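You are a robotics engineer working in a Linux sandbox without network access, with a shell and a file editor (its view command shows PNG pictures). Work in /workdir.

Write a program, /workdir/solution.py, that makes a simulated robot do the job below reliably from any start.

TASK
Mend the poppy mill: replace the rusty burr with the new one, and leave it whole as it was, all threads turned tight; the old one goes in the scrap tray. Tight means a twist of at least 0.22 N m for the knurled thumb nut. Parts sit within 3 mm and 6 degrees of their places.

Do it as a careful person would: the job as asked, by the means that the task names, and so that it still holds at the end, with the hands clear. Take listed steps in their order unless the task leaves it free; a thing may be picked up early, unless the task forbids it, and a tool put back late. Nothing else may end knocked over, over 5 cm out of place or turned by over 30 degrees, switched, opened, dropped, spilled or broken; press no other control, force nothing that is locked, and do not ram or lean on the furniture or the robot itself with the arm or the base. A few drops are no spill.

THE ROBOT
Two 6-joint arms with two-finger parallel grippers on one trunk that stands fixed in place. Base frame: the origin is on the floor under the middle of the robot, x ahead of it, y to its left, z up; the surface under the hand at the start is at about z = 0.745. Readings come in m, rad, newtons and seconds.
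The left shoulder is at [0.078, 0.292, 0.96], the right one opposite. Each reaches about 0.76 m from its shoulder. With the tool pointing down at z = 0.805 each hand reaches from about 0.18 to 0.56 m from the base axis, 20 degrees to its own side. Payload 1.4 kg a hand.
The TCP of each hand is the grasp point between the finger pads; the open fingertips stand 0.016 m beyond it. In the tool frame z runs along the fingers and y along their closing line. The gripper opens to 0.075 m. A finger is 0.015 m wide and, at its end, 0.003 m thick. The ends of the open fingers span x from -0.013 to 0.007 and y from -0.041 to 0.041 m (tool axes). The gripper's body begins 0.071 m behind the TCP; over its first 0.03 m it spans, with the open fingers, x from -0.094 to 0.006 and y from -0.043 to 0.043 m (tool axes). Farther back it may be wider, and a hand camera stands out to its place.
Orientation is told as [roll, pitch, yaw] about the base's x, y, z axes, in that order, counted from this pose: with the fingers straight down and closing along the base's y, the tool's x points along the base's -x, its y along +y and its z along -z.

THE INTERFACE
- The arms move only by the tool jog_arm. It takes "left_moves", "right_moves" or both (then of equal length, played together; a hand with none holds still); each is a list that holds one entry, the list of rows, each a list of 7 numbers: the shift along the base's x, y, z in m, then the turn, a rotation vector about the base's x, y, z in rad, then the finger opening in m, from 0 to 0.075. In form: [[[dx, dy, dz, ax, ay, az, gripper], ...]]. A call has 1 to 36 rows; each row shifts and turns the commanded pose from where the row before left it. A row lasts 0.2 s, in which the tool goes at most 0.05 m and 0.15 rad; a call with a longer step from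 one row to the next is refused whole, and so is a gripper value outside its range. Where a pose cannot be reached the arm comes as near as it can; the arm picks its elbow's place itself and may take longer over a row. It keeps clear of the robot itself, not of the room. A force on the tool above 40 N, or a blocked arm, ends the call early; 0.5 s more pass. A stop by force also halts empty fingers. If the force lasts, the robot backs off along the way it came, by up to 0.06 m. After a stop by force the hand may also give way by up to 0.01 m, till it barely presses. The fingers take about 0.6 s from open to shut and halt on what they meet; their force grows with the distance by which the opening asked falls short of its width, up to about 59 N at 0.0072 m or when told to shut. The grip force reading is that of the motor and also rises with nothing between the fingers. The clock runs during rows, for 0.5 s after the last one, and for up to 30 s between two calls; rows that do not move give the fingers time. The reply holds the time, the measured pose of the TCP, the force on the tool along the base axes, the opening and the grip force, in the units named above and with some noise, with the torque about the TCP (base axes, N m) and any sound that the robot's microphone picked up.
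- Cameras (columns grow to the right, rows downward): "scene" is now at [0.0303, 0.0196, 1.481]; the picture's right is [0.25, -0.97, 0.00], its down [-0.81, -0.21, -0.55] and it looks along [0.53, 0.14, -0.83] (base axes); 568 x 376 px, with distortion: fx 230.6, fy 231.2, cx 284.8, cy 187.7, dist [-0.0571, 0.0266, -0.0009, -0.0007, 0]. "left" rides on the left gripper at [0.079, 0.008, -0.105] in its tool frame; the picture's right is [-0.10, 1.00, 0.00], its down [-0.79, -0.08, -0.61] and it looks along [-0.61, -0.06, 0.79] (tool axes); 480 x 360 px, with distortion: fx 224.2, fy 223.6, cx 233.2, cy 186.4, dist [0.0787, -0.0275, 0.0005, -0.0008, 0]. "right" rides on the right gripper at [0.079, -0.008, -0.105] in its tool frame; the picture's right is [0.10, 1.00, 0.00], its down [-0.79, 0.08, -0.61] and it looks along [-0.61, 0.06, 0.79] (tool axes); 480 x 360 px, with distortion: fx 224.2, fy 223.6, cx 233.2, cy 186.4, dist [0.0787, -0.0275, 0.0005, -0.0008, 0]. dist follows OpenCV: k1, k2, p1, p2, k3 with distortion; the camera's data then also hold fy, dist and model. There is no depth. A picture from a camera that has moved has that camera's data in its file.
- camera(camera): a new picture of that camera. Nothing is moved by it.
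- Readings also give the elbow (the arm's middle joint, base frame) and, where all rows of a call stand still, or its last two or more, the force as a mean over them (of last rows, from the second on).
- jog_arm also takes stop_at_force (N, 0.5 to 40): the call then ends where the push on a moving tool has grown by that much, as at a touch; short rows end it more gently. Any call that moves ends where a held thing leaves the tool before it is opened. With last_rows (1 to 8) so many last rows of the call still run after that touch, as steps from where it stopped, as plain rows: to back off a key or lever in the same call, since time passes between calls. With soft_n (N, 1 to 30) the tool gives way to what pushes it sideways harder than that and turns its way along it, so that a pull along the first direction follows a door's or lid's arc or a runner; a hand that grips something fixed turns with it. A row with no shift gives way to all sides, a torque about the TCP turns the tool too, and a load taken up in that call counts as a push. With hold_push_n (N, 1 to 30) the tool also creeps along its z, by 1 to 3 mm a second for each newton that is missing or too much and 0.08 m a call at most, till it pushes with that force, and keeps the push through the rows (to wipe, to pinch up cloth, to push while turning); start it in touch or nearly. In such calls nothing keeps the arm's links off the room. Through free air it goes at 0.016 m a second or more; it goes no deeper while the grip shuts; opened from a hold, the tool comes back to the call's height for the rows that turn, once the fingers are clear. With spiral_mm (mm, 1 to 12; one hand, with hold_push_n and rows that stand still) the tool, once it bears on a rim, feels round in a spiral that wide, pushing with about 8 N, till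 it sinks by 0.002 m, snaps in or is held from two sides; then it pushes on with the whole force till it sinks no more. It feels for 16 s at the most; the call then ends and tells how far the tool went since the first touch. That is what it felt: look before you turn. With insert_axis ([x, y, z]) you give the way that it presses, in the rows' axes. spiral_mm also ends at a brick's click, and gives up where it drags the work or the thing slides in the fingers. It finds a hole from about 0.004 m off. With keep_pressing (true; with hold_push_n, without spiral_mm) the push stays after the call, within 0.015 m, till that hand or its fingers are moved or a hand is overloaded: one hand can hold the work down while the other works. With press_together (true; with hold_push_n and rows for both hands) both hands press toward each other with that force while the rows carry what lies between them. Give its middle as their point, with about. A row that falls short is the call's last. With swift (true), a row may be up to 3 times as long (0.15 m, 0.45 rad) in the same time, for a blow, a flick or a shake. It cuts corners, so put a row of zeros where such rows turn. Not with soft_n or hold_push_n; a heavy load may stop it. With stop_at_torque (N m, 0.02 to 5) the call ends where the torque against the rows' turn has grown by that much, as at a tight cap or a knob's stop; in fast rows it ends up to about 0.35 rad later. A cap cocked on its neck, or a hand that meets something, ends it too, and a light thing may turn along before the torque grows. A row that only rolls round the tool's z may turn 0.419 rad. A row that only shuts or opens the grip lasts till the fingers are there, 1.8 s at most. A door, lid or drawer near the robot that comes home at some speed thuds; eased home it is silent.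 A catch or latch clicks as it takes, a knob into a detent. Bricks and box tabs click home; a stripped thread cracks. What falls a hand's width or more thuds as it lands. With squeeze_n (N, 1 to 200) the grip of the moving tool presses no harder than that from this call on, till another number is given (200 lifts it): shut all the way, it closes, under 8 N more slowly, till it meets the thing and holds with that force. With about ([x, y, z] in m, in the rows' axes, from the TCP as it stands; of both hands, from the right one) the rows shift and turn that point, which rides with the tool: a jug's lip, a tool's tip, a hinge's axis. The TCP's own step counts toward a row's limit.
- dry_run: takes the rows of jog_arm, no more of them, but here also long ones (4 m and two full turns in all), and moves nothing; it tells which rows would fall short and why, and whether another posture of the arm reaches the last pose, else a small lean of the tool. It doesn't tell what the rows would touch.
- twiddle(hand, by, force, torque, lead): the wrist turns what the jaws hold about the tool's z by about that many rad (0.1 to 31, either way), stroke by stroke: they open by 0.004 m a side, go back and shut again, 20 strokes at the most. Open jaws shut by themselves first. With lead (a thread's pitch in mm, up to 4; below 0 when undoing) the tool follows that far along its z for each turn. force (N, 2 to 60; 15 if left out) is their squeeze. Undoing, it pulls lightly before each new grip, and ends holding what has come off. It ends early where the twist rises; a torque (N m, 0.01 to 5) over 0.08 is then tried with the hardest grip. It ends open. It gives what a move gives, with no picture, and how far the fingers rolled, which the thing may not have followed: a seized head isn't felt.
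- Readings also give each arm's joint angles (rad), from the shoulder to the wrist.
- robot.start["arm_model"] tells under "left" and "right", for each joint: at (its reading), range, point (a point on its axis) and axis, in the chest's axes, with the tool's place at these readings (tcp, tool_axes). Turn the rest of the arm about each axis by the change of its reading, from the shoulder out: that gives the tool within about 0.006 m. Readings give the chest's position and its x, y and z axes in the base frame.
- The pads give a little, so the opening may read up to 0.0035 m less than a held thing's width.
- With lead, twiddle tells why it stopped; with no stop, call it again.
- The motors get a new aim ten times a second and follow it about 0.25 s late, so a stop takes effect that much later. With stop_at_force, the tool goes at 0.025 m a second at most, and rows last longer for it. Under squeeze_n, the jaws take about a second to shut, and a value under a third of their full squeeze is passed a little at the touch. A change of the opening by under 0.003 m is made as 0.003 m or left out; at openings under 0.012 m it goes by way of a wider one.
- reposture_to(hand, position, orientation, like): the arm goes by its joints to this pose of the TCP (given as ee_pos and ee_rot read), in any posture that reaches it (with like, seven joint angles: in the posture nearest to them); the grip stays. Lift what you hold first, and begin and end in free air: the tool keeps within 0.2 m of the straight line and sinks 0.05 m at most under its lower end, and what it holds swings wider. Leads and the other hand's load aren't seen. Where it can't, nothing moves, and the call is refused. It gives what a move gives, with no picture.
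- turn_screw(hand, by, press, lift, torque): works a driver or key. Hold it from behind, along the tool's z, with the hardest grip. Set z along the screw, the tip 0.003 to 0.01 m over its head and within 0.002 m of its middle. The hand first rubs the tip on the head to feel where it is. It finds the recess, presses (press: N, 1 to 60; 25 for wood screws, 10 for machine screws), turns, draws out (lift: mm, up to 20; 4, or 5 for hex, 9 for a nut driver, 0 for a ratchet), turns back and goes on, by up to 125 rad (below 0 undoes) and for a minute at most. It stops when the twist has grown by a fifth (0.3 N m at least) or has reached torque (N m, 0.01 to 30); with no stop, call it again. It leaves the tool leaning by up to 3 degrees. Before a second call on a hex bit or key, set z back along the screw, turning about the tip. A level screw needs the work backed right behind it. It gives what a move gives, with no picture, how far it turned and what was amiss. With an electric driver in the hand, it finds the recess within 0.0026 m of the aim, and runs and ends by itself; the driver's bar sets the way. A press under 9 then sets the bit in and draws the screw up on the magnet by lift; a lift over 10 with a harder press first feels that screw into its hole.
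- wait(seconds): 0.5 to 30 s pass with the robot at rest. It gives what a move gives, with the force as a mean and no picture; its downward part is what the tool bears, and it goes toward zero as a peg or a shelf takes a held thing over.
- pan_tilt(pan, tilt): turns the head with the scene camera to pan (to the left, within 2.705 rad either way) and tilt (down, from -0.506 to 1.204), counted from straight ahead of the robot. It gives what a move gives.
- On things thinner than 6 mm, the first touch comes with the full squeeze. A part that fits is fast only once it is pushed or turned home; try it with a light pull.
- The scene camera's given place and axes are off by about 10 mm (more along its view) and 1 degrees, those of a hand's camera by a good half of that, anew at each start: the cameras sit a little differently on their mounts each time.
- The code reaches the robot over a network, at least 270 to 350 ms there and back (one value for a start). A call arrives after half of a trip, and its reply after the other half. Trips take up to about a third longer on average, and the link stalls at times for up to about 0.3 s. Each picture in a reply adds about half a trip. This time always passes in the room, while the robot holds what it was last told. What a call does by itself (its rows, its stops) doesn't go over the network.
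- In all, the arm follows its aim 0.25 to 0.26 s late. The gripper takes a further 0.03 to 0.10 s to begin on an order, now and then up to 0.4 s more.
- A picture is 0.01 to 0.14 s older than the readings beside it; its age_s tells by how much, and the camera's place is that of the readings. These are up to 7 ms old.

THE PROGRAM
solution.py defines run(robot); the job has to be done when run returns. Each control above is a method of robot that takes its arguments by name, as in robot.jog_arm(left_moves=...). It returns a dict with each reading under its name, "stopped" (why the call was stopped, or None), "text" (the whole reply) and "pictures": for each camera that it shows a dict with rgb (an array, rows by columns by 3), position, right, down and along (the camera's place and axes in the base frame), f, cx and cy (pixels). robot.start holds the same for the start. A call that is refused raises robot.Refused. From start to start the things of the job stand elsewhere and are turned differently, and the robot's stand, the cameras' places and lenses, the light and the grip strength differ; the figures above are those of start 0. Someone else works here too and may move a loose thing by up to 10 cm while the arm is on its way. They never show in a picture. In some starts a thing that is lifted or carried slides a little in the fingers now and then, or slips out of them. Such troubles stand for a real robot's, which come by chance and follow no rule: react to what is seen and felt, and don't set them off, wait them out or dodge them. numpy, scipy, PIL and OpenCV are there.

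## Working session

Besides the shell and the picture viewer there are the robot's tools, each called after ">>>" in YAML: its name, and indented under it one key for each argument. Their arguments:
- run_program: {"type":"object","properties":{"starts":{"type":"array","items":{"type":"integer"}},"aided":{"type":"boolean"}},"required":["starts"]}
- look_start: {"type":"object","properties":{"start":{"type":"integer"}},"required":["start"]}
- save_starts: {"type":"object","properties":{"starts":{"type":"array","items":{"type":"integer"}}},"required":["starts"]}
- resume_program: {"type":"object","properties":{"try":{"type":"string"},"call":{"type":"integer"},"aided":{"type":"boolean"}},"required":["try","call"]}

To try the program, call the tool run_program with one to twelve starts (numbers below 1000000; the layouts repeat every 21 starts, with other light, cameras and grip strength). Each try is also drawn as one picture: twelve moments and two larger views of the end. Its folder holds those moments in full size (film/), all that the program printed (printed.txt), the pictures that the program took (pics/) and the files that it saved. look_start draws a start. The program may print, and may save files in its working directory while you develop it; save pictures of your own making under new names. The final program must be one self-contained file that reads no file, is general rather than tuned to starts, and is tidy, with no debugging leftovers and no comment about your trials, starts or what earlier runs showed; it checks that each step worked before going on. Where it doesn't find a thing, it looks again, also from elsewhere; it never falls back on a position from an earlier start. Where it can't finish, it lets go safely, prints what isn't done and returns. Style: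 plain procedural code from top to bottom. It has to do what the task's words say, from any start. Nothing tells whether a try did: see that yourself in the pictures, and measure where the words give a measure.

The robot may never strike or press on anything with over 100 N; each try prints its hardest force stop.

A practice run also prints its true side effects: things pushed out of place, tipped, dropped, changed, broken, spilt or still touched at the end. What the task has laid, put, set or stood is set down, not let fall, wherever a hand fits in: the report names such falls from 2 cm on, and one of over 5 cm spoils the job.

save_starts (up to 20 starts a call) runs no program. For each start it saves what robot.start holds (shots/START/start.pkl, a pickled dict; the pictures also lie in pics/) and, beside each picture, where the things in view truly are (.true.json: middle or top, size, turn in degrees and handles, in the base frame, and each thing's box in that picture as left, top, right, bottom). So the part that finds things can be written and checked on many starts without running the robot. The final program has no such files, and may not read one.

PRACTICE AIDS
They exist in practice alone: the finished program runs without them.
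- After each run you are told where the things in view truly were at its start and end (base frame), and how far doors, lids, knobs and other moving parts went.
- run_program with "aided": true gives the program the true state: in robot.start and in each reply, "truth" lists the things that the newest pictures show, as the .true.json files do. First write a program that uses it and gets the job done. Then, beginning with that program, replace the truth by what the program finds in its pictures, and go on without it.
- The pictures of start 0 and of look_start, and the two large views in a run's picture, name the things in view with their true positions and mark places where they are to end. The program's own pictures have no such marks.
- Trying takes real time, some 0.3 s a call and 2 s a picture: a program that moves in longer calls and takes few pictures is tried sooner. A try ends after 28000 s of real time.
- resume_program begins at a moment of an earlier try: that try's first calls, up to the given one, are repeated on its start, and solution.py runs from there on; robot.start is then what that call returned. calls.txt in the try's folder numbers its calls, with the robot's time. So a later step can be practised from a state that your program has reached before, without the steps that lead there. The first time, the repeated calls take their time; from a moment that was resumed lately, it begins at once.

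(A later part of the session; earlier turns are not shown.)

```bash
cd /workdir && cat > mot.py <<'EOF'
import numpy as np, cv2, pickle
from scipy.spatial.transform import Rotation as Rot
from kin0 import *
from lib0 import rpy2R,R2rpy,extra
np.set_printoptions(precision=2,suppress=True,linewidth=200)
S={}
CAL0=np.r_[np.radians([-0.7,-1.77,1.37,1.31,-1.4,-1.79]),[0,.06,.01,.06,.03,.02],[0,.06,.04,.04,-.03,-.02],np.array([9.5,-1.33,2.99,0.3,0.18,-0.2])/1000,np.radians([.28,-.27,.56])]
def log(*a):
    print(*a,file=S['f'],flush=True)
def true_pose(a,q):
    x=a['cal']; p,R,J=fk(a,q)
    dq=x[:6]+x[6:12]*(J[:3].T@[0,0,-1.])+x[12:18]*(J[3:].T@np.cross(R@[-.04,0,-.12],[0,0,-1.]))
    p,R,J=fk(a,q+dq)
    return p+x[18:21]+R@x[21:24],R@rot(x[24:27]),J
def solve(a,p,R,q):
    q=np.array(q,float)
    for _ in range(60):
        p0,R0,J=true_pose(a,q); e=np.r_[p-p0,rotvec(R@R0.T)]
        if np.abs(e).max()<1e-5: break
        d=np.linalg.solve(J.T@J+1e-5*np.eye(6),J.T@e); q=q+d*min(1,0.3/np.abs(d).max())
    return q,np.abs(e).max()<1e-4 and (q>a['range'][:,0]+.03).all() and (q<a['range'][:,1]-.03).all()
def read(r):
    S['r']=r
    for h in ('left','right'):
        a=S[h]; q=np.array(r[h+'_joint angles'])[J6]
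        a['q']=ik(a,np.array(r[h+'_ee_pos']),rpy2R(r[h+'_ee_rot']),q)[0]
        a['p'],a['Rt'],_=true_pose(a,a['q']); a['w']=r[h+'_width']; a['F']=np.array(r[h+'_wrist_force']); a['T']=np.array(r[h+'_ft_torque'])
    return r
def init(robot,model=None):
    S['robot']=robot; S['f']=open('log.txt','w')
    for h in ('left','right'):
        S[h]=arm(model or robot.start,h); S[h].update(name=h,cal=np.zeros(27),mid=np.zeros(6),half=np.array([.008,.016,.02,.014,.012,.008]),dir=np.zeros(6))
    read(robot.start)
    for h in ('left','right'): S[h]['qc']=S[h]['q'].copy(); S[h]['g']=min(0.075,S[h]['w'])
    return S['left'],S['right']
def send(a,Q,g=None,hold=1,**kw):
    g=a['g'] if g is None else g; rows=[]; p,R,_=fk(a,a['qc'])
    for q in Q:
        p1,R1,_=fk(a,q); d=np.r_[p1-p,rotvec(R1@R.T)]; n=int(max(np.linalg.norm(d[:3])/.048,np.linalg.norm(d[3:])/.145))+1
        rows+=[[float(v) for v in d/n]+[float(g)]]*n; p,R=p1,R1
    rows+=[[0.]*6+[float(g)]]*hold
    for i in range(0,len(rows),36): r=read(S['robot'].jog_arm(**{a['name']+'_moves':[rows[i:i+36]]},**kw))
    if len(Q): a['qc']=Q[-1]
    a['g']=g
    if r['stopped'] or extra(r): log('   !!',r['stopped'],extra(r))
    return r
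def status(a,tag=''):
    r=S['r']; log(f"{tag} t={r['time_s']:.1f} p={a['p']*1000} rpy={np.degrees(R2rpy(a['Rt']))} F={a['F']} T={a['T']} w={a['w']} gf={r[a['name']+'_grasp_force']} lead={(a['qc']-a['q'])*1000}")
def follow(a,poses,g=None,learn=True,hold=1,**kw):
    q0=a['q'].copy(); q=q0; ref=q0.copy(); Q=[]; d=a['dir'].copy(); moved=np.zeros(6,bool)
    for p,R in poses:
        q,ok=solve(a,p,R,q)
        if not ok: log('   unreachable',p,q)
        m=np.abs(q-ref)>[.0006,.001,.001,.0015,.0015,.003]; d[m]=np.sign(q-ref)[m]; ref[m]=q[m]; moved|=m
        Q.append(np.where(moved,q+a['mid']+a['half']*d,a['qc']))
    r=send(a,Q,g,hold,**kw); lead=a['qc']-a['q']
    if learn:
        went=np.abs(a['q']-q0)>[.001,.002,.002,.002,.002,.003]
        short=(q-a['q'])*d>[.0006,.001,.001,.0015,.0015,.003]
        m=moved&(went|short); a['mid'][m]=(lead-a['half']*d)[m]
    a['dir']=d
    log('      dq',(q-q0)*1000,'err',(a['q']-q)*1000,'lead',lead*1000,'perr',(a['p']-p)*1000)
    return r
def go(a,p=None,R=None,g=None,step=.03,astep=.1,tol=None,tag='',tries=4,**kw):
    p=a['p'] if p is None else np.array(p,float); R=a['Rt'] if R is None else R
    for k in range(tries if tol else 1):
        w=rotvec(R@a['Rt'].T); n=int(max(np.linalg.norm(p-a['p'])/step,np.linalg.norm(w)/astep))+1
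        r=follow(a,[(a['p']+(p-a['p'])*f,rot(w*f)@a['Rt']) for f in np.arange(1,n+1)/n],g,**kw)
        if tol and np.linalg.norm(p-a['p'])<tol and np.linalg.norm(rotvec(R@a['Rt'].T))<0.008: break
    status(a,tag+f' [{k+1}]'); return r
def grip(a,g,tag='',**kw):
    r=send(a,[],g,1,**kw); status(a,tag); return r
def pose(yaw,lean=0): return rot([0,0,yaw])@rot([0,-lean,0])@np.diag([-1.,1,-1])
def snap(cam,name):
    r=read(S['robot'].camera(camera=cam)); pic=r['pictures'][cam]
    cv2.imwrite(name+'.png',pic['rgb'][::-1,::-1,::-1] if cam!='scene' else pic['rgb'][:,:,::-1])
    pickle.dump((r,{k:S[cam][k] for k in ('p','Rt','q','w')} if cam!='scene' else None),open(name+'.pkl','wb'))
    return r
def truth(r,*names):
    for t in r.get('truth',[]):
        if any(n in t['name'] for n in names): log('     truth',t['name'],np.array(t['centre'])*1000,t.get('yaw'),t.get('tilt'),t.get('foot_top_z'))
EOF
cat > solution.py <<'EOF'
import sys
sys.path.insert(0,'/workdir')
from mot import *
def run(robot):
    L,Rr=init(robot); L['cal']=CAL0; read(robot.start)
    M=np.array([0.441,0.165]); R=pose(-0.3)
    P=lambda z,dx=0,dy=0:np.r_[M+[dx,dy],0.745+z/1000]
    go(L,P(200),R,g=0.04,tol=.0006,tag='above')
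    for dx,dy in [(.002,0),(0,0),(0,.002),(0,-.001),(0,0)]: go(L,P(200,dx,dy),R,tol=.0005,tag='test')
    go(L,P(180),R,tol=.0006,tag='d1',step=.01)
    go(L,P(163),R,tol=.0006,tag='d2',step=.01)
    truth(snap('left','c0'),'cap','foot')
    grip(L,0,'grip',squeeze_n=20)
    truth(snap('left','c1'),'cap','foot')
    for z in (166,170,175,182,190):
        go(L,P(z),R,tag='lift',step=.005,learn=False); truth(snap('left',f'c{z}'),'cap','foot')
EOF
```

```text
(no output)
```

>>> run_program:
  starts: [0]
  aided: true

```text
start 0: the program crashed; ended at 42 s after 33 calls; force stops 0; side effects: none; picture: runs/007_start0/film.png
truly, at the start (base frame, m): poppy mill foot middle [0.441, 0.165, 0.821], turned -83.0 degrees; new burr middle [0.528, 0.369, 0.757], turned -105.0 degrees; dark runner middle [0.441, 0.165, 0.809], turned -83.0 degrees; brass hopper middle [0.441, 0.165, 0.837], turned -83.0 degrees; mill crank middle [0.445, 0.131, 0.868], turned -83.0 degrees; thrust collar middle [0.441, 0.165, 0.867], turned -83.0 degrees; knurled thumb nut middle [0.441, 0.165, 0.88], turned -83.0 degrees; axle cap middle [0.441, 0.165, 0.896], turned -83.0 degrees; rusty burr middle [0.441, 0.165, 0.793], turned -83.0 degrees; scrap top [0.543, -0.088, 0.749], turned -113.0 degrees; serviette middle [0.544, -0.363, 0.766], its own corners [[0.512, -0.341, 0.746], [0.521, -0.447, 0.746], [0.634, -0.363, 0.757], [0.534, -0.266, 0.746]], 22% lying open; scrap tray middle [0.543, -0.088, 0.756], turned -113.0 degrees; spares board middle [0.528, 0.369, 0.75], turned -105.0 degrees
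truly, at the end (base frame, m): poppy mill foot middle [0.441, 0.165, 0.821], turned -83.0 degrees; new burr middle [0.528, 0.369, 0.757], turned -105.0 degrees; dark runner middle [0.441, 0.165, 0.809], turned -83.0 degrees; brass hopper middle [0.441, 0.165, 0.837], turned -83.0 degrees; mill crank middle [0.445, 0.131, 0.868], turned -83.0 degrees; knurled thumb nut middle [0.441, 0.165, 0.88], turned -83.0 degrees; axle cap middle [0.441, 0.165, 0.896], turned -83.0 degrees; rusty burr middle [0.441, 0.165, 0.793], turned -83.0 degrees; scrap top [0.543, -0.088, 0.749], turned -113.0 degrees; serviette middle [0.544, -0.363, 0.766], its own corners [[0.512, -0.341, 0.746], [0.521, -0.447, 0.746], [0.634, -0.363, 0.757], [0.534, -0.266, 0.746]], 22% lying open; spares board middle [0.528, 0.369, 0.75], turned -105.0 degrees; scrap tray middle [0.543, -0.088, 0.756], turned -113.0 degrees; mill leaflet middle [0.756, 0.094, 0.878], turned -91.0 degrees
Traceback (most recent call last):
  File "solution.py", line 12, in run
    truth(snap('left','c0'),'cap','foot')
          ~~~~^^^^^^^^^^^^^
  File "/workdir/mot.py", line 75, in snap
    r=read(S['robot'].camera(camera=cam)); pic=r['pictures'][cam]
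  File "/workdir/mot.py", line 25, in read
    a=S[h]; q=np.array(r[h+'_joint angles'])[J6]
                       ~^^^^^^^^^^^^^^^^^^^
KeyError: 'left_joint angles'
```

```bash
cd /workdir && cat runs/007_start0/log.txt | cut -c1-210; python -c "
import pickle
r=pickle.load(open('runs/005_start0/a1.pkl','rb')); print(r.keys()); print(r['text'][:600]); print({k:v for k,v in r['pictures']['left'].items() if k!='rgb'})"
```

```text
      dq [ -53.3   642.24 -587.67  -86.36   41.21 -322.57] err [-0.57 -3.83 -0.34 -0.98  2.96  6.61] lead [ -7.43  19.83 -19.66  14.98   9.04 -14.61] perr [0.5  0.27 1.47]
      dq [ 0.57  3.83  0.34  0.98 -2.96 -6.61] err [-0.99 -3.47  0.19  0.42 -1.81 -5.8 ] lead [ -7.01  23.3  -20.19  13.58 -13.15  -8.81] perr [0.03 0.36 1.3 ]
      dq [ 0.99  3.47 -0.19 -0.42  1.81  5.8 ] err [ 4.35  3.05 -8.3   8.59 -0.2  -3.45] lead [  4.22  20.25 -11.7    5.41  11.05  10.64] perr [-0.81 -1.4   0.95]
      dq [-4.35 -3.05  8.3  -8.59  0.2   3.45] err [-4.77  2.82  5.61  0.47  3.63  4.47] lead [ -7.01 -14.58  14.73 -13.48   7.22   6.17] perr [-0.54  2.61 -2.19]
above [4] t=6.3 p=[440.46 167.61 942.81] rpy=[  0.23   0.49 -16.66] F=[ 5.4 -3.5  2.4] T=[ 0.01  0.1  -0.07] w=0.04 gf=0.1 lead=[ -7.01 -14.58  14.73 -13.48   7.22   6.17]
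      dq [  3.25   7.04 -22.3    6.25  -3.62  -5.99] err [  2.67  -1.54 -17.12   8.1   -0.9    1.82] lead [  6.32  18.97  -8.15   6.41 -12.25 -11.65] perr [ 1.24 -1.81  4.49]
      dq [-2.67  1.54 17.12 -8.11  0.9  -1.82] err [-3.73  3.92 11.3  -7.16 -4.67 -4.51] lead [ -5.96  15.05  20.55 -14.42  -8.47  -5.32] perr [-0.5   1.13 -4.13]
      dq [  3.73  -3.92 -11.3    7.16   4.67   4.51] err [  2.89  -0.39 -16.32  11.47   4.45  -2.92] lead [  7.16 -16.57  -3.12   2.1    7.3    7.27] perr [ 0.64 -0.53  4.03]
      dq [ -2.89   0.39  16.32 -11.47  -4.45   2.92] err [ -3.16   0.91  23.6  -13.27  -2.87  -2.93] lead [ -5.69 -17.86  13.28 -12.63 -13.83   7.28] perr [-1.65  1.54 -5.79]
test [4] t=11.4 p=[441.35 166.54 939.21] rpy=[ -0.14   0.64 -17.18] F=[ 7.9 -2.8  1.1] T=[ 0.07  0.06 -0.05] w=0.04 gf=0.1 lead=[ -5.69 -17.86  13.28 -12.63 -13.83   7.28]
      dq [  4.67 -10.76  -6.91   6.55   2.86   4.45] err [  2.11  10.47 -29.31  15.34   0.56   1.3 ] lead [  8.2  -27.03   2.59   0.03   9.61   3.05] perr [ 2.13 -1.61  2.76]
      dq [ -2.11 -10.47  29.31 -15.34  -0.56  -1.3 ] err [ -2.38   1.06  25.19 -12.53   3.08  -0.13] lead [ -5.42 -28.1   17.4  -15.45   7.09   4.48] perr [-2.    2.25 -6.14]
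      dq [  2.38  -1.06 -25.19  12.53  -3.08   0.13] err [ 3.44 -7.14  8.43 -9.05 -2.12  0.6 ] lead [  7.14 -20.95 -31.03  21.61 -12.27   3.74] perr [-0.19 -1.77  0.55]
      dq [-3.44  7.14 -8.44  9.05  2.12 -0.6 ] err [ -3.08  -5.13 -20.66  16.24   0.96  -0.91] lead [ -5.78  16.18 -10.38   5.37  10.77   5.26] perr [1.1  1.11 6.94]
test [4] t=16.3 p=[442.1  166.11 951.94] rpy=[  0.03  -0.55 -17.06] F=[-8.1  3.7 -3.2] T=[-0.07 -0.04  0.01] w=0.04 gf=0.0 lead=[ -5.78  16.18 -10.38   5.37  10.77   5.26]
      dq [ -1.21   1.68  26.49 -18.6   -0.93  -3.38] err [-1.31  0.13 12.9  -9.74  1.55 -5.1 ] lead [ -4.47  16.05  16.72 -12.89  10.15  -7.85] perr [-0.19  1.12 -3.16]
      dq [  1.31  -0.13 -12.91   9.75  -1.55   5.1 ] err [ 5.89 -1.44 -3.01  3.47 -3.01 -1.92] lead [  5.64  17.62 -20.27  11.65 -10.22  10.07] perr [-1.06 -2.52  1.33]
      dq [-5.89  1.44  3.01 -3.47  3.01  1.92] err [-6.37 -0.03  0.17  1.25  1.81 -2.16] lead [ -3.99  16.21  19.55 -17.6   11.97  10.31] perr [0.64 2.85 0.03]
      dq [ 6.37  0.03 -0.17 -1.25 -1.81  2.16] err [ 5.33  1.57 18.63 -9.91 -0.79  0.56] lead [  6.68  14.61   1.1   -6.45 -11.23   7.59] perr [-2.46 -1.52 -4.87]
test [4] t=21.3 p=[438.54 165.48 940.13] rpy=[ -0.02   0.58 -17.46] F=[ 2.5 -1.2  1.4] T=[ 0.05  0.05 -0.02] w=0.04 gf=0.1 lead=[  6.68  14.61   1.1   -6.45 -11.23   7.59]
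      dq [  1.1    3.65 -27.42  13.47   0.75   5.87] err [ -0.91  -3.17 -15.18   8.68  -1.8    1.24] lead [  7.6   19.35  -5.26   1.72 -10.18   8.83] perr [ 1.2  -0.42  4.73]
      dq [ 0.91  3.17 15.18 -8.68  1.8  -1.24] err [-0.36 -0.49 16.61 -5.41  1.47  1.87] lead [  7.95  19.84  18.13 -20.88  11.3    8.19] perr [-2.12  1.08 -3.46]
      dq [  0.36   0.49 -16.61   5.41  -1.47  -1.87] err [ 1.72 -1.48 -7.    0.5   5.21  3.89] lead [  5.88  20.83 -14.87   6.62   7.56   6.17] perr [ 1.35 -0.48  2.02]
      dq [-1.72  1.48  7.   -0.5  -5.21 -3.89] err [-2.68 -0.08 15.81  4.79 -1.38  2.57] lead [ -5.73  19.92   9.32   2.33 -11.32  -9.74] perr [-4.1   2.22 -2.93]
test [4] t=26.3 p=[436.9  166.22 942.07] rpy=[ -0.02   1.16 -16.89] F=[ 0.5 -0.2  1.4] T=[ 0.03 -0.05  0.04] w=0.04 gf=0.1 lead=[ -5.73  19.92   9.32   2.33 -11.32  -9.74]
      dq [  0.54  -1.67 -12.85  -5.99   1.4   -4.71] err [ -0.45  -1.23 -35.05   0.59  -1.4    5.55] lead [ -5.81 -10.94   4.37 -21.97 -11.32 -12.72] perr [ 6.91 -2.77  7.82]
      dq [ 0.45  1.23 35.05 -0.59  1.39 -5.55] err [-1.59  5.44 20.   -5.29 -3.52 -2.35] lead [ -4.67  15.62  24.37 -16.09  -9.2  -10.37] perr [-3.05  1.24 -6.36]
      dq [  1.59  -5.44 -20.     5.29   3.52   2.35] err [  3.48   2.78 -25.63  12.42   2.97  -2.35] lead [  6.79 -19.16  10.    -6.39   9.71 -10.37] perr [ 2.13 -1.6   4.79]
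      dq [ -3.48  -2.78  25.63 -12.43  -2.96   2.35] err [ -1.33   1.28  25.12 -13.38  -3.11  -8.1 ] lead [ -7.88 -20.44  24.88 -21.01 -11.18  -4.62] perr [-2.17  1.16 -6.25]
test [4] t=31.2 p=[438.83 166.16 938.75] rpy=[ -0.15   0.75 -17.58] F=[ 6.7 -3.4  2. ] T=[0.08 0.02 0.03] w=0.04 gf=0.1 lead=[ -7.88 -20.44  24.88 -21.01 -11.18  -4.62]
      dq [  1.33  -4.77  59.99 -68.28   3.11   8.1 ] err [ 4.66  8.58 -5.78  3.93  3.59 -2.12] lead [  3.46 -29.02  30.66 -24.93   9.23   7.74] perr [-0.27 -1.13 -1.87]
      dq [-4.66 -8.58  5.78 -3.93 -3.59  2.12] err [ -2.05   5.1    9.62 -10.3   -0.22  -1.84] lead [-10.48 -34.11  21.05 -14.64 -14.55   7.47] perr [ 0.22  0.83 -4.38]
      dq [ 2.05 -5.09 -9.62 10.3   0.22  1.84] err [ 3.94 -4.06 -4.63  5.97 -2.52  1.12] lead [  1.58 -30.05 -14.33   7.39 -12.25   4.51] perr [-0.85 -1.84  2.77]
      dq [-3.94  4.06  4.63 -5.97  2.52 -1.12] err [-8.24 -0.7   1.3  -3.08  0.46  0.94] lead [ -6.18   2.65  24.37 -17.53   8.99   4.68] perr [ 1.52  2.95 -0.15]
d1 [4] t=36.4 p=[442.52 167.95 924.85] rpy=[  0.02  -0.14 -16.66] F=[ 1.3 -0.6  2.2] T=[-0.05  0.08 -0.02] w=0.04 gf=0.0 lead=[ -6.18   2.65  24.37 -17.53   8.99   4.68]
      dq [  8.24   3.86  60.86 -62.25  -0.46  -0.95] err [ 0.64 -2.76  2.27 -2.64  4.53  0.84] lead [  9.18   5.41  22.1  -14.89   4.92   4.79] perr [0.34 0.36 0.45]
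      dq [-0.64  2.75 -2.27  2.64 -4.53 -0.84] err [-4.66 -3.65 -2.92  4.05 -0.51  1.53] lead [ -2.17   9.06 -14.98   9.06 -14.5    4.1 ] perr [0.55 1.6  2.17]
      dq [ 4.65  3.63  2.99 -4.1   0.5  -1.53] err [ 6.59 -2.16  6.77 -7.59 -6.39  3.76] lead [  7.25  11.23  18.25 -11.35  -8.62   1.87] perr [-1.13 -3.65 -0.92]
      dq [-6.58  2.18 -6.84  7.64  6.39 -3.76] err [ -4.19  -3.89 -10.88  12.03  -1.69  -3.  ] lead [ -4.56  15.11 -10.87   4.62  11.19  -5.25] perr [0.6  1.39 4.26]
d2 [4] t=41.7 p=[441.6  166.39 912.26] rpy=[ -0.1   -0.15 -17.12] F=[-9.1  1.5 -2.2] T=[-0.08 -0.03  0.05] w=0.04 gf=0.1 lead=[ -4.56  15.11 -10.87   4.62  11.19  -5.25]
dict_keys(['stopped', 'text', 'taken', 'truth', 'pictures'])
taken
{'position': array([0.2261, 0.1725, 1.0466]), 'right': array([0.0955, 0.9948, 0.0332]), 'down': array([ 0.5885, -0.0834,  0.8042]), 'along': array([ 0.8028, -0.0573, -0.5935]), 'f': 224.2, 'cx': 233.2, 'cy': 186.4, 'fy': 223.6, 'dist': array([ 0.0787, -0.0275,  0.0005, -0.0008,  0.    ]), 'model': 'radial', 'age_s': 0.028}
```

```bash
cd /workdir && sed -i "s/r=read(S\['robot'\].camera(camera=cam))/r=S['robot'].camera(camera=cam)/" mot.py && cat > solution.py <<'EOF'
import sys
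sys.path.insert(0,'/workdir')
from mot import *
def run(robot):
    L,Rr=init(robot); L['cal']=CAL0; read(robot.start)
    go(L,[0.43,0.165,0.90+0.05],pose(-0.3,0.25),g=0.04)
    D=[]
    def st(d,tag,n=1,hold=0):
        q=L['qc']; r=send(L,[q+d*(k+1)/n for k in range(n)],hold=hold); D.append((tag,r['time_s'],L['qc'].copy(),L['q'].copy(),L['F'],L['T']))
    one=np.array([.5,1,-1,1,1,.6])
    for k in range(3): read(robot.wait(seconds=1)); D.append(('wait',S['r']['time_s'],L['qc'].copy(),L['q'].copy(),L['F'],L['T']))
    for s,n in ((-1,18),(1,24),(-1,20)):
        for k in range(n): st(one*s*.004,'all')
    for j in (2,1):
        e=np.eye(6)[j]
        for s,n in ((1,18),(-1,18)):
            for k in range(n): st(e*s*.004,'j%d'%j)
    for n in (1,3,8):
        for s in (1,-1,1,-1):
            st(one*s*.05,'jump%d'%n,n); st(one*0,'zero'); 
            st(one*s*.004,'small');st(one*s*.004,'small')
    pickle.dump(D,open('D.pkl','wb'))
EOF
```

```text
(no output)
```

>>> run_program:
  starts: [0]

```text
start 0: the program ran to its end; ended at 205 s after 186 calls; force stops 0; side effects: none; picture: runs/008_start0/film.png
truly, at the start (base frame, m): poppy mill foot middle [0.441, 0.165, 0.821], turned -83.0 degrees; new burr middle [0.528, 0.369, 0.757], turned -105.0 degrees; dark runner middle [0.441, 0.165, 0.809], turned -83.0 degrees; brass hopper middle [0.441, 0.165, 0.837], turned -83.0 degrees; mill crank middle [0.445, 0.131, 0.868], turned -83.0 degrees; thrust collar middle [0.441, 0.165, 0.867], turned -83.0 degrees; knurled thumb nut middle [0.441, 0.165, 0.88], turned -83.0 degrees; axle cap middle [0.441, 0.165, 0.896], turned -83.0 degrees; rusty burr middle [0.441, 0.165, 0.793], turned -83.0 degrees; scrap top [0.543, -0.088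, 0.749], turned -113.0 degrees; serviette middle [0.544, -0.363, 0.766], its own corners [[0.512, -0.341, 0.746], [0.521, -0.447, 0.746], [0.634, -0.363, 0.757], [0.534, -0.266, 0.746]], 22% lying open; scrap tray middle [0.543, -0.088, 0.756], turned -113.0 degrees; spares board middle [0.528, 0.369, 0.75], turned -105.0 degrees
truly, at the end (base frame, m): poppy mill foot middle [0.441, 0.165, 0.821], turned -83.0 degrees; new burr middle [0.528, 0.369, 0.757], turned -105.0 degrees; dark runner middle [0.441, 0.165, 0.809], turned -83.0 degrees; brass hopper middle [0.441, 0.165, 0.837], turned -83.0 degrees; mill crank middle [0.445, 0.131, 0.868], turned -83.0 degrees; thrust collar middle [0.441, 0.165, 0.867], turned -83.0 degrees; knurled thumb nut middle [0.441, 0.165, 0.88], turned -83.0 degrees; axle cap middle [0.441, 0.165, 0.896], turned -83.0 degrees; rusty burr middle [0.441, 0.165, 0.793], turned -83.0 degrees; scrap top [0.543, -0.088, 0.749], turned -113.0 degrees; serviette middle [0.544, -0.363, 0.766], its own corners [[0.512, -0.341, 0.746], [0.521, -0.447, 0.746], [0.634, -0.363, 0.757], [0.534, -0.266, 0.746]], 22% lying open; scrap tray middle [0.543, -0.088, 0.756], turned -113.0 degrees; spares board middle [0.528, 0.369, 0.75], turned -105.0 degrees; mill leaflet middle [0.756, 0.094, 0.878], turned -91.0 degrees
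```

```bash
cd /workdir && python -c "import matplotlib; print(matplotlib.__version__)"; cat > plt0.py <<'EOF'
import numpy as np,cv2
def panel(series,w=1400,h=150,title='',marks=None):
    im=np.full((h,w,3),255,np.uint8); lo=min(np.min(s) for s in series); hi=max(np.max(s) for s in series)+1e-9; n=len(series[0])
    Y=lambda v:int(h-8-(v-lo)/(hi-lo)*(h-20)); X=lambda i:int(40+i*(w-50)/max(n-1,1))
    st=10**np.floor(np.log10((hi-lo)/2)); st*=2 if (hi-lo)/st>10 else 1
    for v in np.arange(np.ceil(lo/st)*st,hi,st): cv2.line(im,(40,Y(v)),(w,Y(v)),(220,220,220)); cv2.putText(im,'%g'%round(v,5),(0,Y(v)+3),0,.35,(0,0,0))
    for i,t in marks or []: cv2.line(im,(X(i),0),(X(i),h),(200,200,255)); cv2.putText(im,t,(X(i),h-1),0,.3,(0,0,200))
    for s,c in zip(series,[(200,0,0),(0,150,0),(0,0,220),(0,150,200),(150,0,150)]):
        P=np.array([(X(i),Y(v)) for i,v in enumerate(s)]); cv2.polylines(im,[P],False,c,1,cv2.LINE_AA)
        for p in P: cv2.circle(im,tuple(int(v) for v in p),1,c,-1)
    cv2.putText(im,title,(45,10),0,.4,(0,0,0)); return im
EOF
python -c "
import pickle,numpy as np,cv2,glob
from plt0 import panel
D=pickle.load(open(sorted(glob.glob('runs/*_start0/D.pkl'))[-1],'rb'))
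qc=np.array([d[2] for d in D])*1000;q=np.array([d[3] for d in D])*1000
m=[(i,d[0]) for i,d in enumerate(D) if d[0] not in('zero','small') and (i==0 or D[i-1][0]!=d[0])]
cv2.imwrite('v/a.png',np.vstack([panel([qc[:,j]-q[0,j],q[:,j]-q[0,j],qc[:,j]-q[:,j]],h=190,title='joint %d cmd(blue) q(green) lead(red)'%j,marks=m) for j in range(6)]))
"
```

```text
Traceback (most recent call last):
  File "<string>", line 1, in <module>
    import matplotlib; print(matplotlib.__version__)
    ^^^^^^^^^^^^^^^^^
ModuleNotFoundError: No module named 'matplotlib'
```

View /workdir/v/a.png

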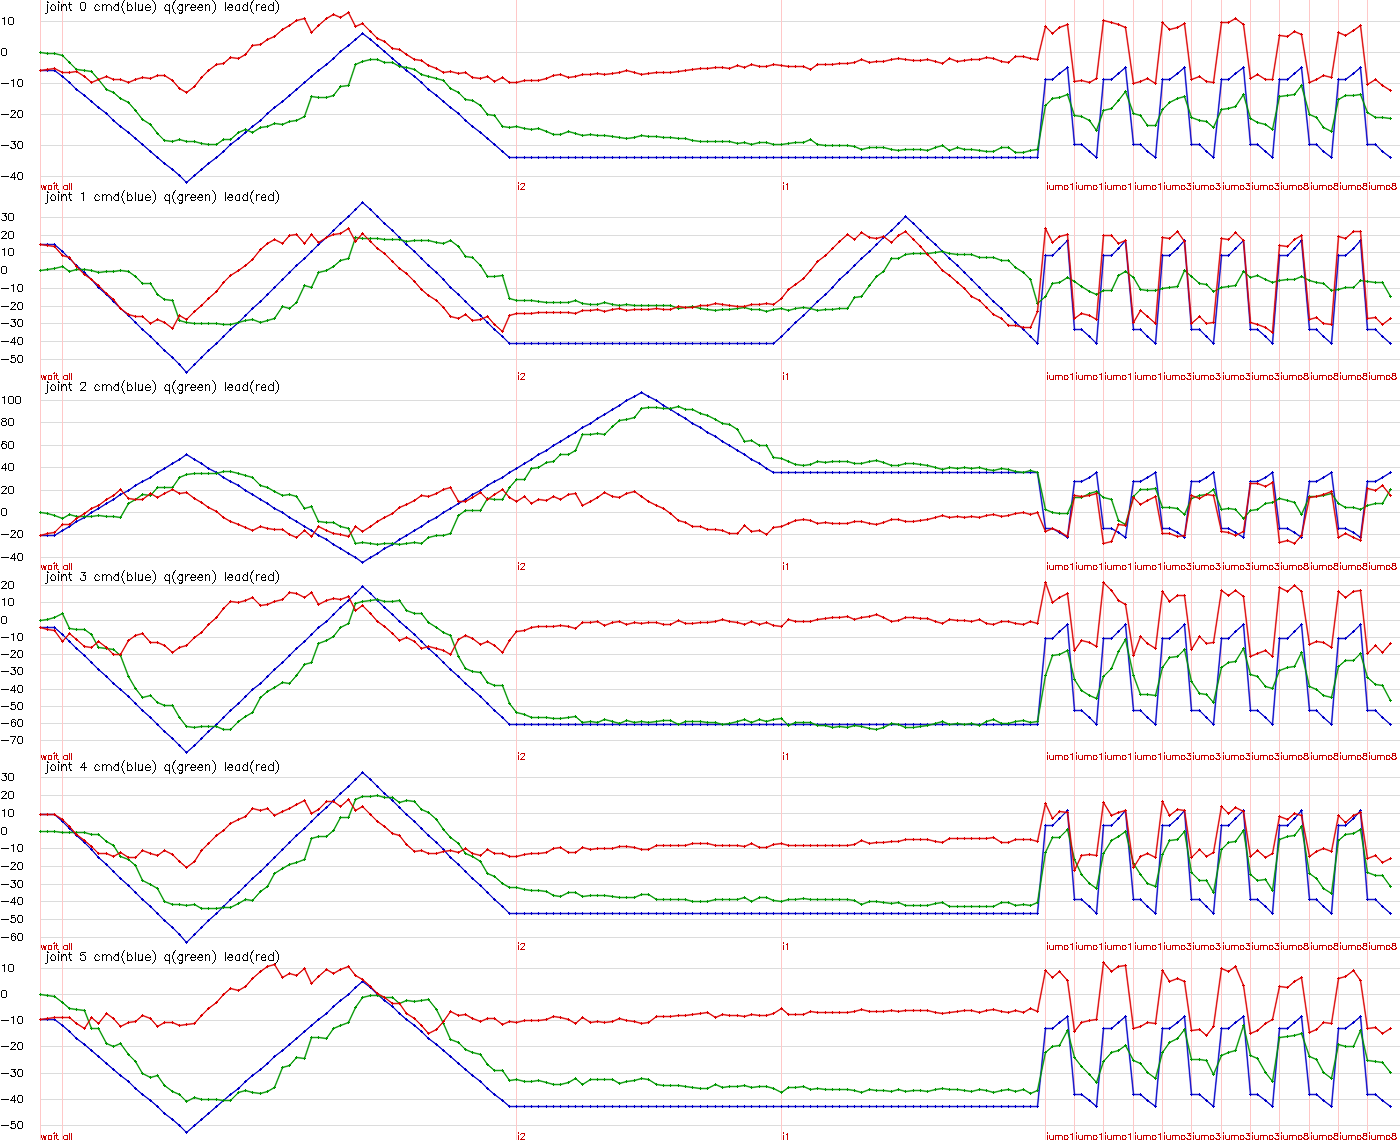

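```bash
cd /workdir && python -c "
import pickle,numpy as np
from kin0 import *
np.set_printoptions(precision=3,suppress=True,linewidth=150)
D=pickle.load(open('runs/008_start0/D.pkl','rb')); a=arm(pickle.load(open('shots/0/start.pkl','rb')),'left')
lead=np.array([d[2]-d[3] for d in D]); tau=np.array([fk(a,d[3])[2].T@np.r_[d[4],d[5]] for d in D])
for j in range(6):
    k,b=np.polyfit(lead[:,j],tau[:,j],1); print(j,'kp',k.round(1),'off',(b/k*1000).round(1),'res mrad',(np.std(tau[:,j]-k*lead[:,j]-b)/k*1000).round(2))
print(fk(a,D[0][3])[2])
for t in ('jump1','jump3','jump8'):
    I=[i for i,d in enumerate(D) if d[0]==t]
    print(t); print(np.c_[lead[I]*1000,lead[np.array(I)+1]*1000].round(0))
"
```

```text
0 kp -39.6 off 0.8 res mrad -5.02
1 kp 23.5 off 15.4 res mrad 23.15
2 kp -110.6 off 0.5 res mrad -6.02
3 kp 94.5 off 1.6 res mrad 7.85
4 kp 6.9 off 0.3 res mrad 14.2
5 kp -9.6 off 2.7 res mrad -4.2
[[-0.14  -0.008 -0.236 -0.227  0.059 -0.011]
 [-0.374  0.003  0.091  0.087  0.156 -0.043]
 [-0.    -0.38  -0.28  -0.028  0.003 -0.001]
 [ 0.     0.358  0.358  0.358  0.893 -0.288]
 [ 0.     0.934  0.934  0.934 -0.343  0.062]
 [-1.     0.    -0.    -0.     0.292  0.956]]
jump1
[[  8.  24. -17.  22.  16.   9.   6.  16. -14.  10.   7.   7.]
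 [-10. -27.  15. -18. -22. -14.  -9. -24.  14. -12. -14. -11.]
 [ 10.  20. -28.  22.  16.  13.   9.  20. -26.  17.   9.   9.]
 [-10. -29.  13. -21. -21. -13.  -9. -22.   7. -10. -14. -12.]]
jump3
[[  9.  19. -19.  17.  17.   9.   7.  18. -19.  11.   9.   5.]
 [ -9. -30.  15. -17. -15. -14.  -8. -26.  12. -10. -11. -13.]
 [  9.  18. -17.  17.  14.  10.   9.  18. -18.  14.  10.   9.]
 [ -8. -29.  26. -21. -14. -15.  -7. -30.  25. -20. -11. -14.]]
jump8
[[  5.  14. -26.  19.   8.   3.   5.  13. -25.  17.   6.   3.]
 [-10. -28.  13. -14. -15. -14.  -9. -26.  14. -12. -12. -13.]
 [  6.  19. -22.  16.   9.   6.   5.  18. -19.  13.   5.   7.]
 [-10. -27.  21. -19. -15. -13.  -9. -27.  20. -15. -14. -13.]]
```

```bash
cd /workdir && stat -c '%y %n' runs/008_start0/solution.py runs/008_start0/D.pkl runs/008_start0/film.png && python - <<'EOF'
import re
s=open('mot.py').read()
s=s.replace("half=np.array([.008,.016,.02,.014,.012,.008]),dir=np.zeros(6))","half=np.array([.008,.021,.019,.014,.011,.009]),dir=np.zeros(6)); S[h]['mid'][1]=-.004")
a=s.index('def follow'); b=s.index('def grip')
s=s[:a]+'''def follow(a,poses,g=None,learn=True,hold=1,**kw):
    q0=a['q'].copy(); q=q0; ref=q0.copy(); Q=[]; d=np.zeros(6)
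    for p,R in poses:
        q,ok=solve(a,p,R,q)
        if not ok: log('   unreachable',p,q)
        m=np.abs(q-ref)>[.0015,.003,.004,.003,.003,.003]; d[m]=np.sign(q-ref)[m]; ref[m]=q[m]
        Q.append(q+a['mid']+a['half']*d)
    r=send(a,Q,g,hold,**kw); lead=a['qc']-a['q']
    if learn:
        m=np.abs(a['q']-q0)>.02; a['mid'][m]+=0.3*(lead-a['half']*d-a['mid'])[m]
    if S.get('v'): log('      dq',(q-q0)*1000,'err',(a['q']-q)*1000,'lead',lead*1000,'perr',(a['p']-p)*1000)
    return r
def fine(a,p,tol=.0005,tries=8,ztol=.0012):
    js=[1,3,4]; last=np.zeros(6)
    for k in range(tries):
        e=p-a['p']
        if np.hypot(*e[:2])<tol and abs(e[2])<ztol: break
        J=true_pose(a,a['q'])[2][:3]; dq=np.zeros(6); dq[js]=np.linalg.solve(J[:,js],e)
        if abs(e[2])<ztol*.8: dq[:]=0; dq[3:5]=np.linalg.solve(J[:2,3:5],e[:2])
        dq[np.abs(dq)*np.linalg.norm(J,axis=0)<tol*.6]=0
        d=np.sign(dq); qc=np.where(d*last>0,a['qc']+dq*.8,a['q']+a['mid']+dq+d*a['half']*.6); last=d; q0=a['q']
        send(a,[qc],hold=0)
        if S.get('v'): log('      fine want',dq*1000,'got',(a['q']-q0)*1000,'perr',(a['p']-p)*1000)
    return k
def go(a,p=None,R=None,g=None,step=.03,astep=.1,tol=None,tag='',**kw):
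    p=a['p'] if p is None else np.array(p,float); R=a['Rt'] if R is None else R
    for k in range(3 if tol else 1):
        w=rotvec(R@a['Rt'].T); n=int(max(np.linalg.norm(p-a['p'])/step,np.linalg.norm(w)/astep))+1
        r=follow(a,[(a['p']+(p-a['p'])*f,rot(w*f)@a['Rt']) for f in np.arange(1,n+1)/n],g,**kw)
        if np.linalg.norm(p-a['p'])<.004 and np.linalg.norm(rotvec(R@a['Rt'].T))<0.02: break
    j=fine(a,p,tol) if tol else 0
    status(a,tag+f' [{k+1},{j}]'); return r
'''+s[b:]
open('mot.py','w').write(s)
EOF
cat > solution.py <<'EOF'
import sys
sys.path.insert(0,'/workdir')
from mot import *
def run(robot):
    L,Rr=init(robot); L['cal']=CAL0; read(robot.start); S['v']=1
    M=np.array([0.441,0.165]); R=pose(-0.3)
    P=lambda z,dx=0,dy=0:np.r_[M+[dx,dy],0.745+z/1000]
    go(L,P(195),R,g=0.04,tol=.0005,tag='above')
    for dx,dy in [(.002,0),(0,0),(0,.002),(0,-.001)]: go(L,P(195,dx,dy),R,tol=.0005,tag='test') if 0 else log(fine(L,P(195,dx,dy)))
    go(L,P(163),R,tol=.0005,tag='d2',step=.01); S['v']=0
    truth(snap('left','c0'),'cap','foot')
    grip(L,0,'grip',squeeze_n=20)
    truth(snap('left','c1'),'cap','foot')
    for z in (166,170,175,182,190):
        go(L,P(z),R,tag='lift',step=.005,learn=False); truth(snap('left',f'c{z}'),'cap','foot')
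EOF
```

```text
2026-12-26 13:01:56.678307303 +0000 runs/008_start0/solution.py
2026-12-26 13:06:13.954643595 +0000 runs/008_start0/D.pkl
1970-01-01 00:00:00.000000000 +0000 runs/008_start0/film.png
```

>>> run_program:
  starts: [0]
  aided: true

```text
start 0: the program ran to its end; ended at 40 s after 36 calls; force stops 0; side effects: pm cap is still touched; picture: runs/009_start0/film.png
truly, at the start (base frame, m): poppy mill foot middle [0.441, 0.165, 0.821], turned -83.0 degrees; new burr middle [0.528, 0.369, 0.757], turned -105.0 degrees; dark runner middle [0.441, 0.165, 0.809], turned -83.0 degrees; brass hopper middle [0.441, 0.165, 0.837], turned -83.0 degrees; mill crank middle [0.445, 0.131, 0.868], turned -83.0 degrees; thrust collar middle [0.441, 0.165, 0.867], turned -83.0 degrees; knurled thumb nut middle [0.441, 0.165, 0.88], turned -83.0 degrees; axle cap middle [0.441, 0.165, 0.896], turned -83.0 degrees; rusty burr middle [0.441, 0.165, 0.793], turned -83.0 degrees; scrap top [0.543, -0.088, 0.749], turned -113.0 degrees; serviette middle [0.544, -0.363, 0.766], its own corners [[0.512, -0.341, 0.746], [0.521, -0.447, 0.746], [0.634, -0.363, 0.757], [0.534, -0.266, 0.746]], 22% lying open; scrap tray middle [0.543, -0.088, 0.756], turned -113.0 degrees; spares board middle [0.528, 0.369, 0.75], turned -105.0 degrees
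truly, at the end (base frame, m): poppy mill foot middle [0.441, 0.165, 0.821], turned -83.0 degrees; new burr middle [0.528, 0.369, 0.757], turned -105.0 degrees; dark runner middle [0.441, 0.165, 0.809], turned -83.0 degrees; brass hopper middle [0.441, 0.165, 0.837], turned -83.0 degrees; mill crank middle [0.445, 0.131, 0.868], turned -83.0 degrees; knurled thumb nut middle [0.441, 0.165, 0.88], turned -83.0 degrees; axle cap middle [0.44, 0.165, 0.922], turned -83.0 degrees; rusty burr middle [0.441, 0.165, 0.793], turned -83.0 degrees; scrap top [0.543, -0.088, 0.749], turned -113.0 degrees; serviette middle [0.544, -0.363, 0.766], its own corners [[0.512, -0.341, 0.746], [0.521, -0.447, 0.746], [0.634, -0.363, 0.757], [0.534, -0.266, 0.746]], 22% lying open; scrap tray middle [0.543, -0.088, 0.756], turned -113.0 degrees; spares board middle [0.528, 0.369, 0.75], turned -105.0 degrees; mill leaflet middle [0.756, 0.094, 0.878], turned -91.0 degrees
```

```bash
cd /workdir && d=$(ls -d runs/* | tail -1); cut -c1-190 $d/log.txt | sed 's/  */ /g'; python mont.py v/a.png 3 1 $d/c0.png $d/c1.png $d/c166.png $d/c170.png $d/c182.png $d/c190.png
```

```text
 dq [ -53.3 640.55 -565.01 -107.34 41.21 -322.57] err [-2.81 -4.75 4.76 -5.53 -1.04 6.36] lead [ -5.19 21.75 -23.76 19.53 12.04 -15.36] perr [0.56 0.5 0.56]
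 fine want [ 0. 0. 0. 1.52 -3.96 0. ] got [ 1.44 0.12 -4.19 6.82 -1.5 -5.55] perr [-0.29 0.19 1.69]
 fine want [ 0. 4.31 0. -1.79 0. 0. ] got [ 0.43 0.61 0.44 -2.03 0.1 0.43] perr [ 0.01 -0.09 1.28]
 fine want [0. 3.39 0. 0. 0. 0. ] got [ 1.45 -0.59 0.6 0.12 1.06 1.46] perr [-0.29 -0.48 1.38]
 fine want [0. 3.58 0. 0. 3.31 0. ] got [-0.97 0.56 -0.27 1.68 -0.21 -0.96] perr [-0.49 0. 1.3 ]
 fine want [ 0. 3.21 0. -2.22 0. 0. ] got [ 0.48 1.45 4.08 -4.57 -0.15 -1.52] perr [-0.41 -0.18 -0.29]
above [1,5] t=7.6 p=[440.59 164.82 939.71] rpy=[ -0.1 -0.04 -17.18] F=[-6.5 2.1 -1. ] T=[ 0. 0.05 -0.01] w=0.04 gf=0.1 lead=[ 0.36 20.45 -5.51 -4.39 0.46 -0.39]
 fine want [ 0. 0. 0. -9.2 5.89 0. ] got [ 0.86 1.49 -5.1 -1.14 2.49 1.85] perr [-1.1 -0.66 0.14]
 fine want [ 0. 0. 0. -3.4 5.97 0. ] got [ 0.23 -1.87 2.69 -4.45 4.34 0.22] perr [-0.43 -0.25 0.09]
2
 fine want [0. 0. 0. 6.5 0. 0. ] got [ 1.67 -0.85 0.8 4.28 2.63 -0.3 ] perr [ 0.39 -0.05 0.44]
1
 fine want [ 0. 0. 0. 4.4 10.83 0. ] got [-0.91 -0.86 1.89 7.55 6.3 0.14] perr [-1.22 -0. 0.73]
 fine want [ 0. 0. 0. -4.78 2.49 0. ] got [-1.36 2.8 -4.77 1.12 2.06 -0.36] perr [-0.22 0.59 0.71]
 fine want [ 0. 0. 0. -1.68 -2.88 0. ] got [-0.11 0.29 -0.14 -0.32 -2. -0.12] perr [-0.22 0.29 0.61]
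3
 fine want [ 0. 0. 0. -5.45 -18.18 0. ] got [-0.34 0.25 -1.42 0.47 -8.91 1.64] perr [-0.5 1.89 0.83]
 fine want [ 0. 0. 0. -4.59 -9.73 0. ] got [ 0.27 -0.99 0.97 -7.67 -7.4 -0.78] perr [0.6 0.13 0.65]
 fine want [ 0. 0. 0. 2.18 -1.98 0. ] got [ 0.5 1.75 -1.94 1.76 -5.13 0.49] perr [ 0.23 -0.86 0.48]
 fine want [0. 0. 0. 2.09 4.41 0. ] got [-0.97 -1.47 1.03 7.45 0.32 -1.95] perr [-1.46 0.3 1.17]
 fine want [ 0. 2.34 0. -6.36 0. 0. ] got [-0.57 0.94 0.4 -1.5 -1.98 0.43] perr [-1.26 0.1 0.67]
 fine want [ 0. 0. 0. -5.1 1.99 0. ] got [ 0.98 -2.22 2.66 -2.29 2.12 -1.02] perr [-1.27 0.11 0.84]
 fine want [ 0. 0. 0. -5.15 1.95 0. ] got [ 1.11 0.59 -1.8 -10.88 -0.89 2.06] perr [ 1.31 -1.53 0.49]
 fine want [0. 0. 0. 7.27 6. 0. ] got [ 1.63 0.45 -0.2 7.06 3.37 -0.33] perr [-0.27 -1.04 0.68]
7
 dq [ -3.03 3.65 124.13 -123.93 4.38 -2.21] err [-2.55 0.52 -2.33 5.35 -0.02 1.66] lead [ -4.61 17.91 19.9 -17.69 11.33 -3.56] perr [-0.35 1.11 0.53]
 fine want [ 0. 0. 0. -2.9 -5.6 0. ] got [ 0.21 -1.73 0.58 -1.1 -2.81 0.2 ] perr [-0.34 0.52 1.01]
 fine want [ 0. 2.41 0. -2.6 -2.26 0. ] got [ 0.49 1.39 -0.24 -3.22 -0.81 0.48] perr [ 0.25 -0.06 0.39]
d2 [1,2] t=26.5 p=[441.25 164.94 908.39] rpy=[ -0.21 -0.03 -16.95] F=[-2. -0.2 0.5] T=[0.08 0.04 0.04] w=0.04 gf=0.0 lead=[ 0.35 11.04 -0.49 -9. -10.09 -2.39]
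 truth poppy mill foot [441. 165. 821.] -83.0 0 [0.745, 0.897]
 truth axle cap [441. 165. 896.] -83.0 0 [0.888, 0.904]
grip t=29.6 p=[441.85 165.53 908.66] rpy=[ -0.1 -0.09 -17.06] F=[-1.6 -0.6 0.4] T=[0.02 0.02 0. ] w=0.0168 gf=17.8 lead=[ 1.14 10.4 1.87 -9.83 -12.05 0.39]
 truth poppy mill foot [441. 165. 821.] -83.0 0 [0.745, 0.897]
 truth axle cap [441. 165. 896.] -83.0 0 [0.888, 0.904]
lift [1,0] t=31.4 p=[440.51 163.97 909.5 ] rpy=[ 0.01 0.09 -17.35] F=[-6.9 3. -5.9] T=[-0.03 -0.04 0. ] w=0.0168 gf=17.4 lead=[ 5.94 -4.18 -23.26 17.69 0.22 -2.01]
 truth poppy mill foot [441. 165. 821.] -83.0 0 [0.745, 0.897]
 truth axle cap [441. 165. 896.] -83.0 0 [0.888, 0.904]
lift [1,0] t=33.3 p=[440.77 166.49 909.63] rpy=[ 0.01 0.2 -16.95] F=[-6.6 2.1 -8.8] T=[ 0. -0.09 0.02] w=0.0168 gf=18.1 lead=[ -3.68 -4.56 -38.4 31.19 0.36 -2.64]
 truth poppy mill foot [441. 165. 821.] -83.0 0 [0.745, 0.897]
 truth axle cap [441. 165. 896.] -83.0 0 [0.888, 0.904]
 !! None heard: pop
lift [1,0] t=35.6 p=[440.43 163.99 918.26] rpy=[ -0.01 0.48 -17.35] F=[-2.6 1.9 -1.9] T=[ 0.02 -0.03 0.01] w=0.0168 gf=17.3 lead=[ 6.13 -11.64 -12.96 7.89 0.8 -1.84]
 truth poppy mill foot [441. 165. 821.] -83.0 0 [0.745, 0.897]
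 truth axle cap [441. 165. 905.] -83.0 0 [0.897, 0.913]
lift [1,0] t=37.5 p=[441.65 166.18 926.91] rpy=[ 0.11 0.26 -17.06] F=[-0.8 -0.1 -3. ] T=[-0.08 -0.01 -0.03] w=0.0168 gf=17.0 lead=[ -4.6 -30.07 -9.99 6.18 -1.51 -1.57]
 truth poppy mill foot [441. 165. 821.] -83.0 0 [0.745, 0.897]
 truth axle cap [441. 165. 913.] -83.0 0 [0.905, 0.921]
lift [1,0] t=39.4 p=[440.05 164.16 935.16] rpy=[ 0.11 0.37 -17.35] F=[-0.9 0.4 -2.8] T=[ 0. -0.03 0.01] w=0.0168 gf=17.5 lead=[ 5.41 -28.48 -12.08 4.68 -1.38 -2.57]
 truth poppy mill foot [441. 165. 821.] -83.0 0 [0.745, 0.897]
 truth axle cap [440. 165. 922.] -83.0 0 [0.914, 0.93]
```

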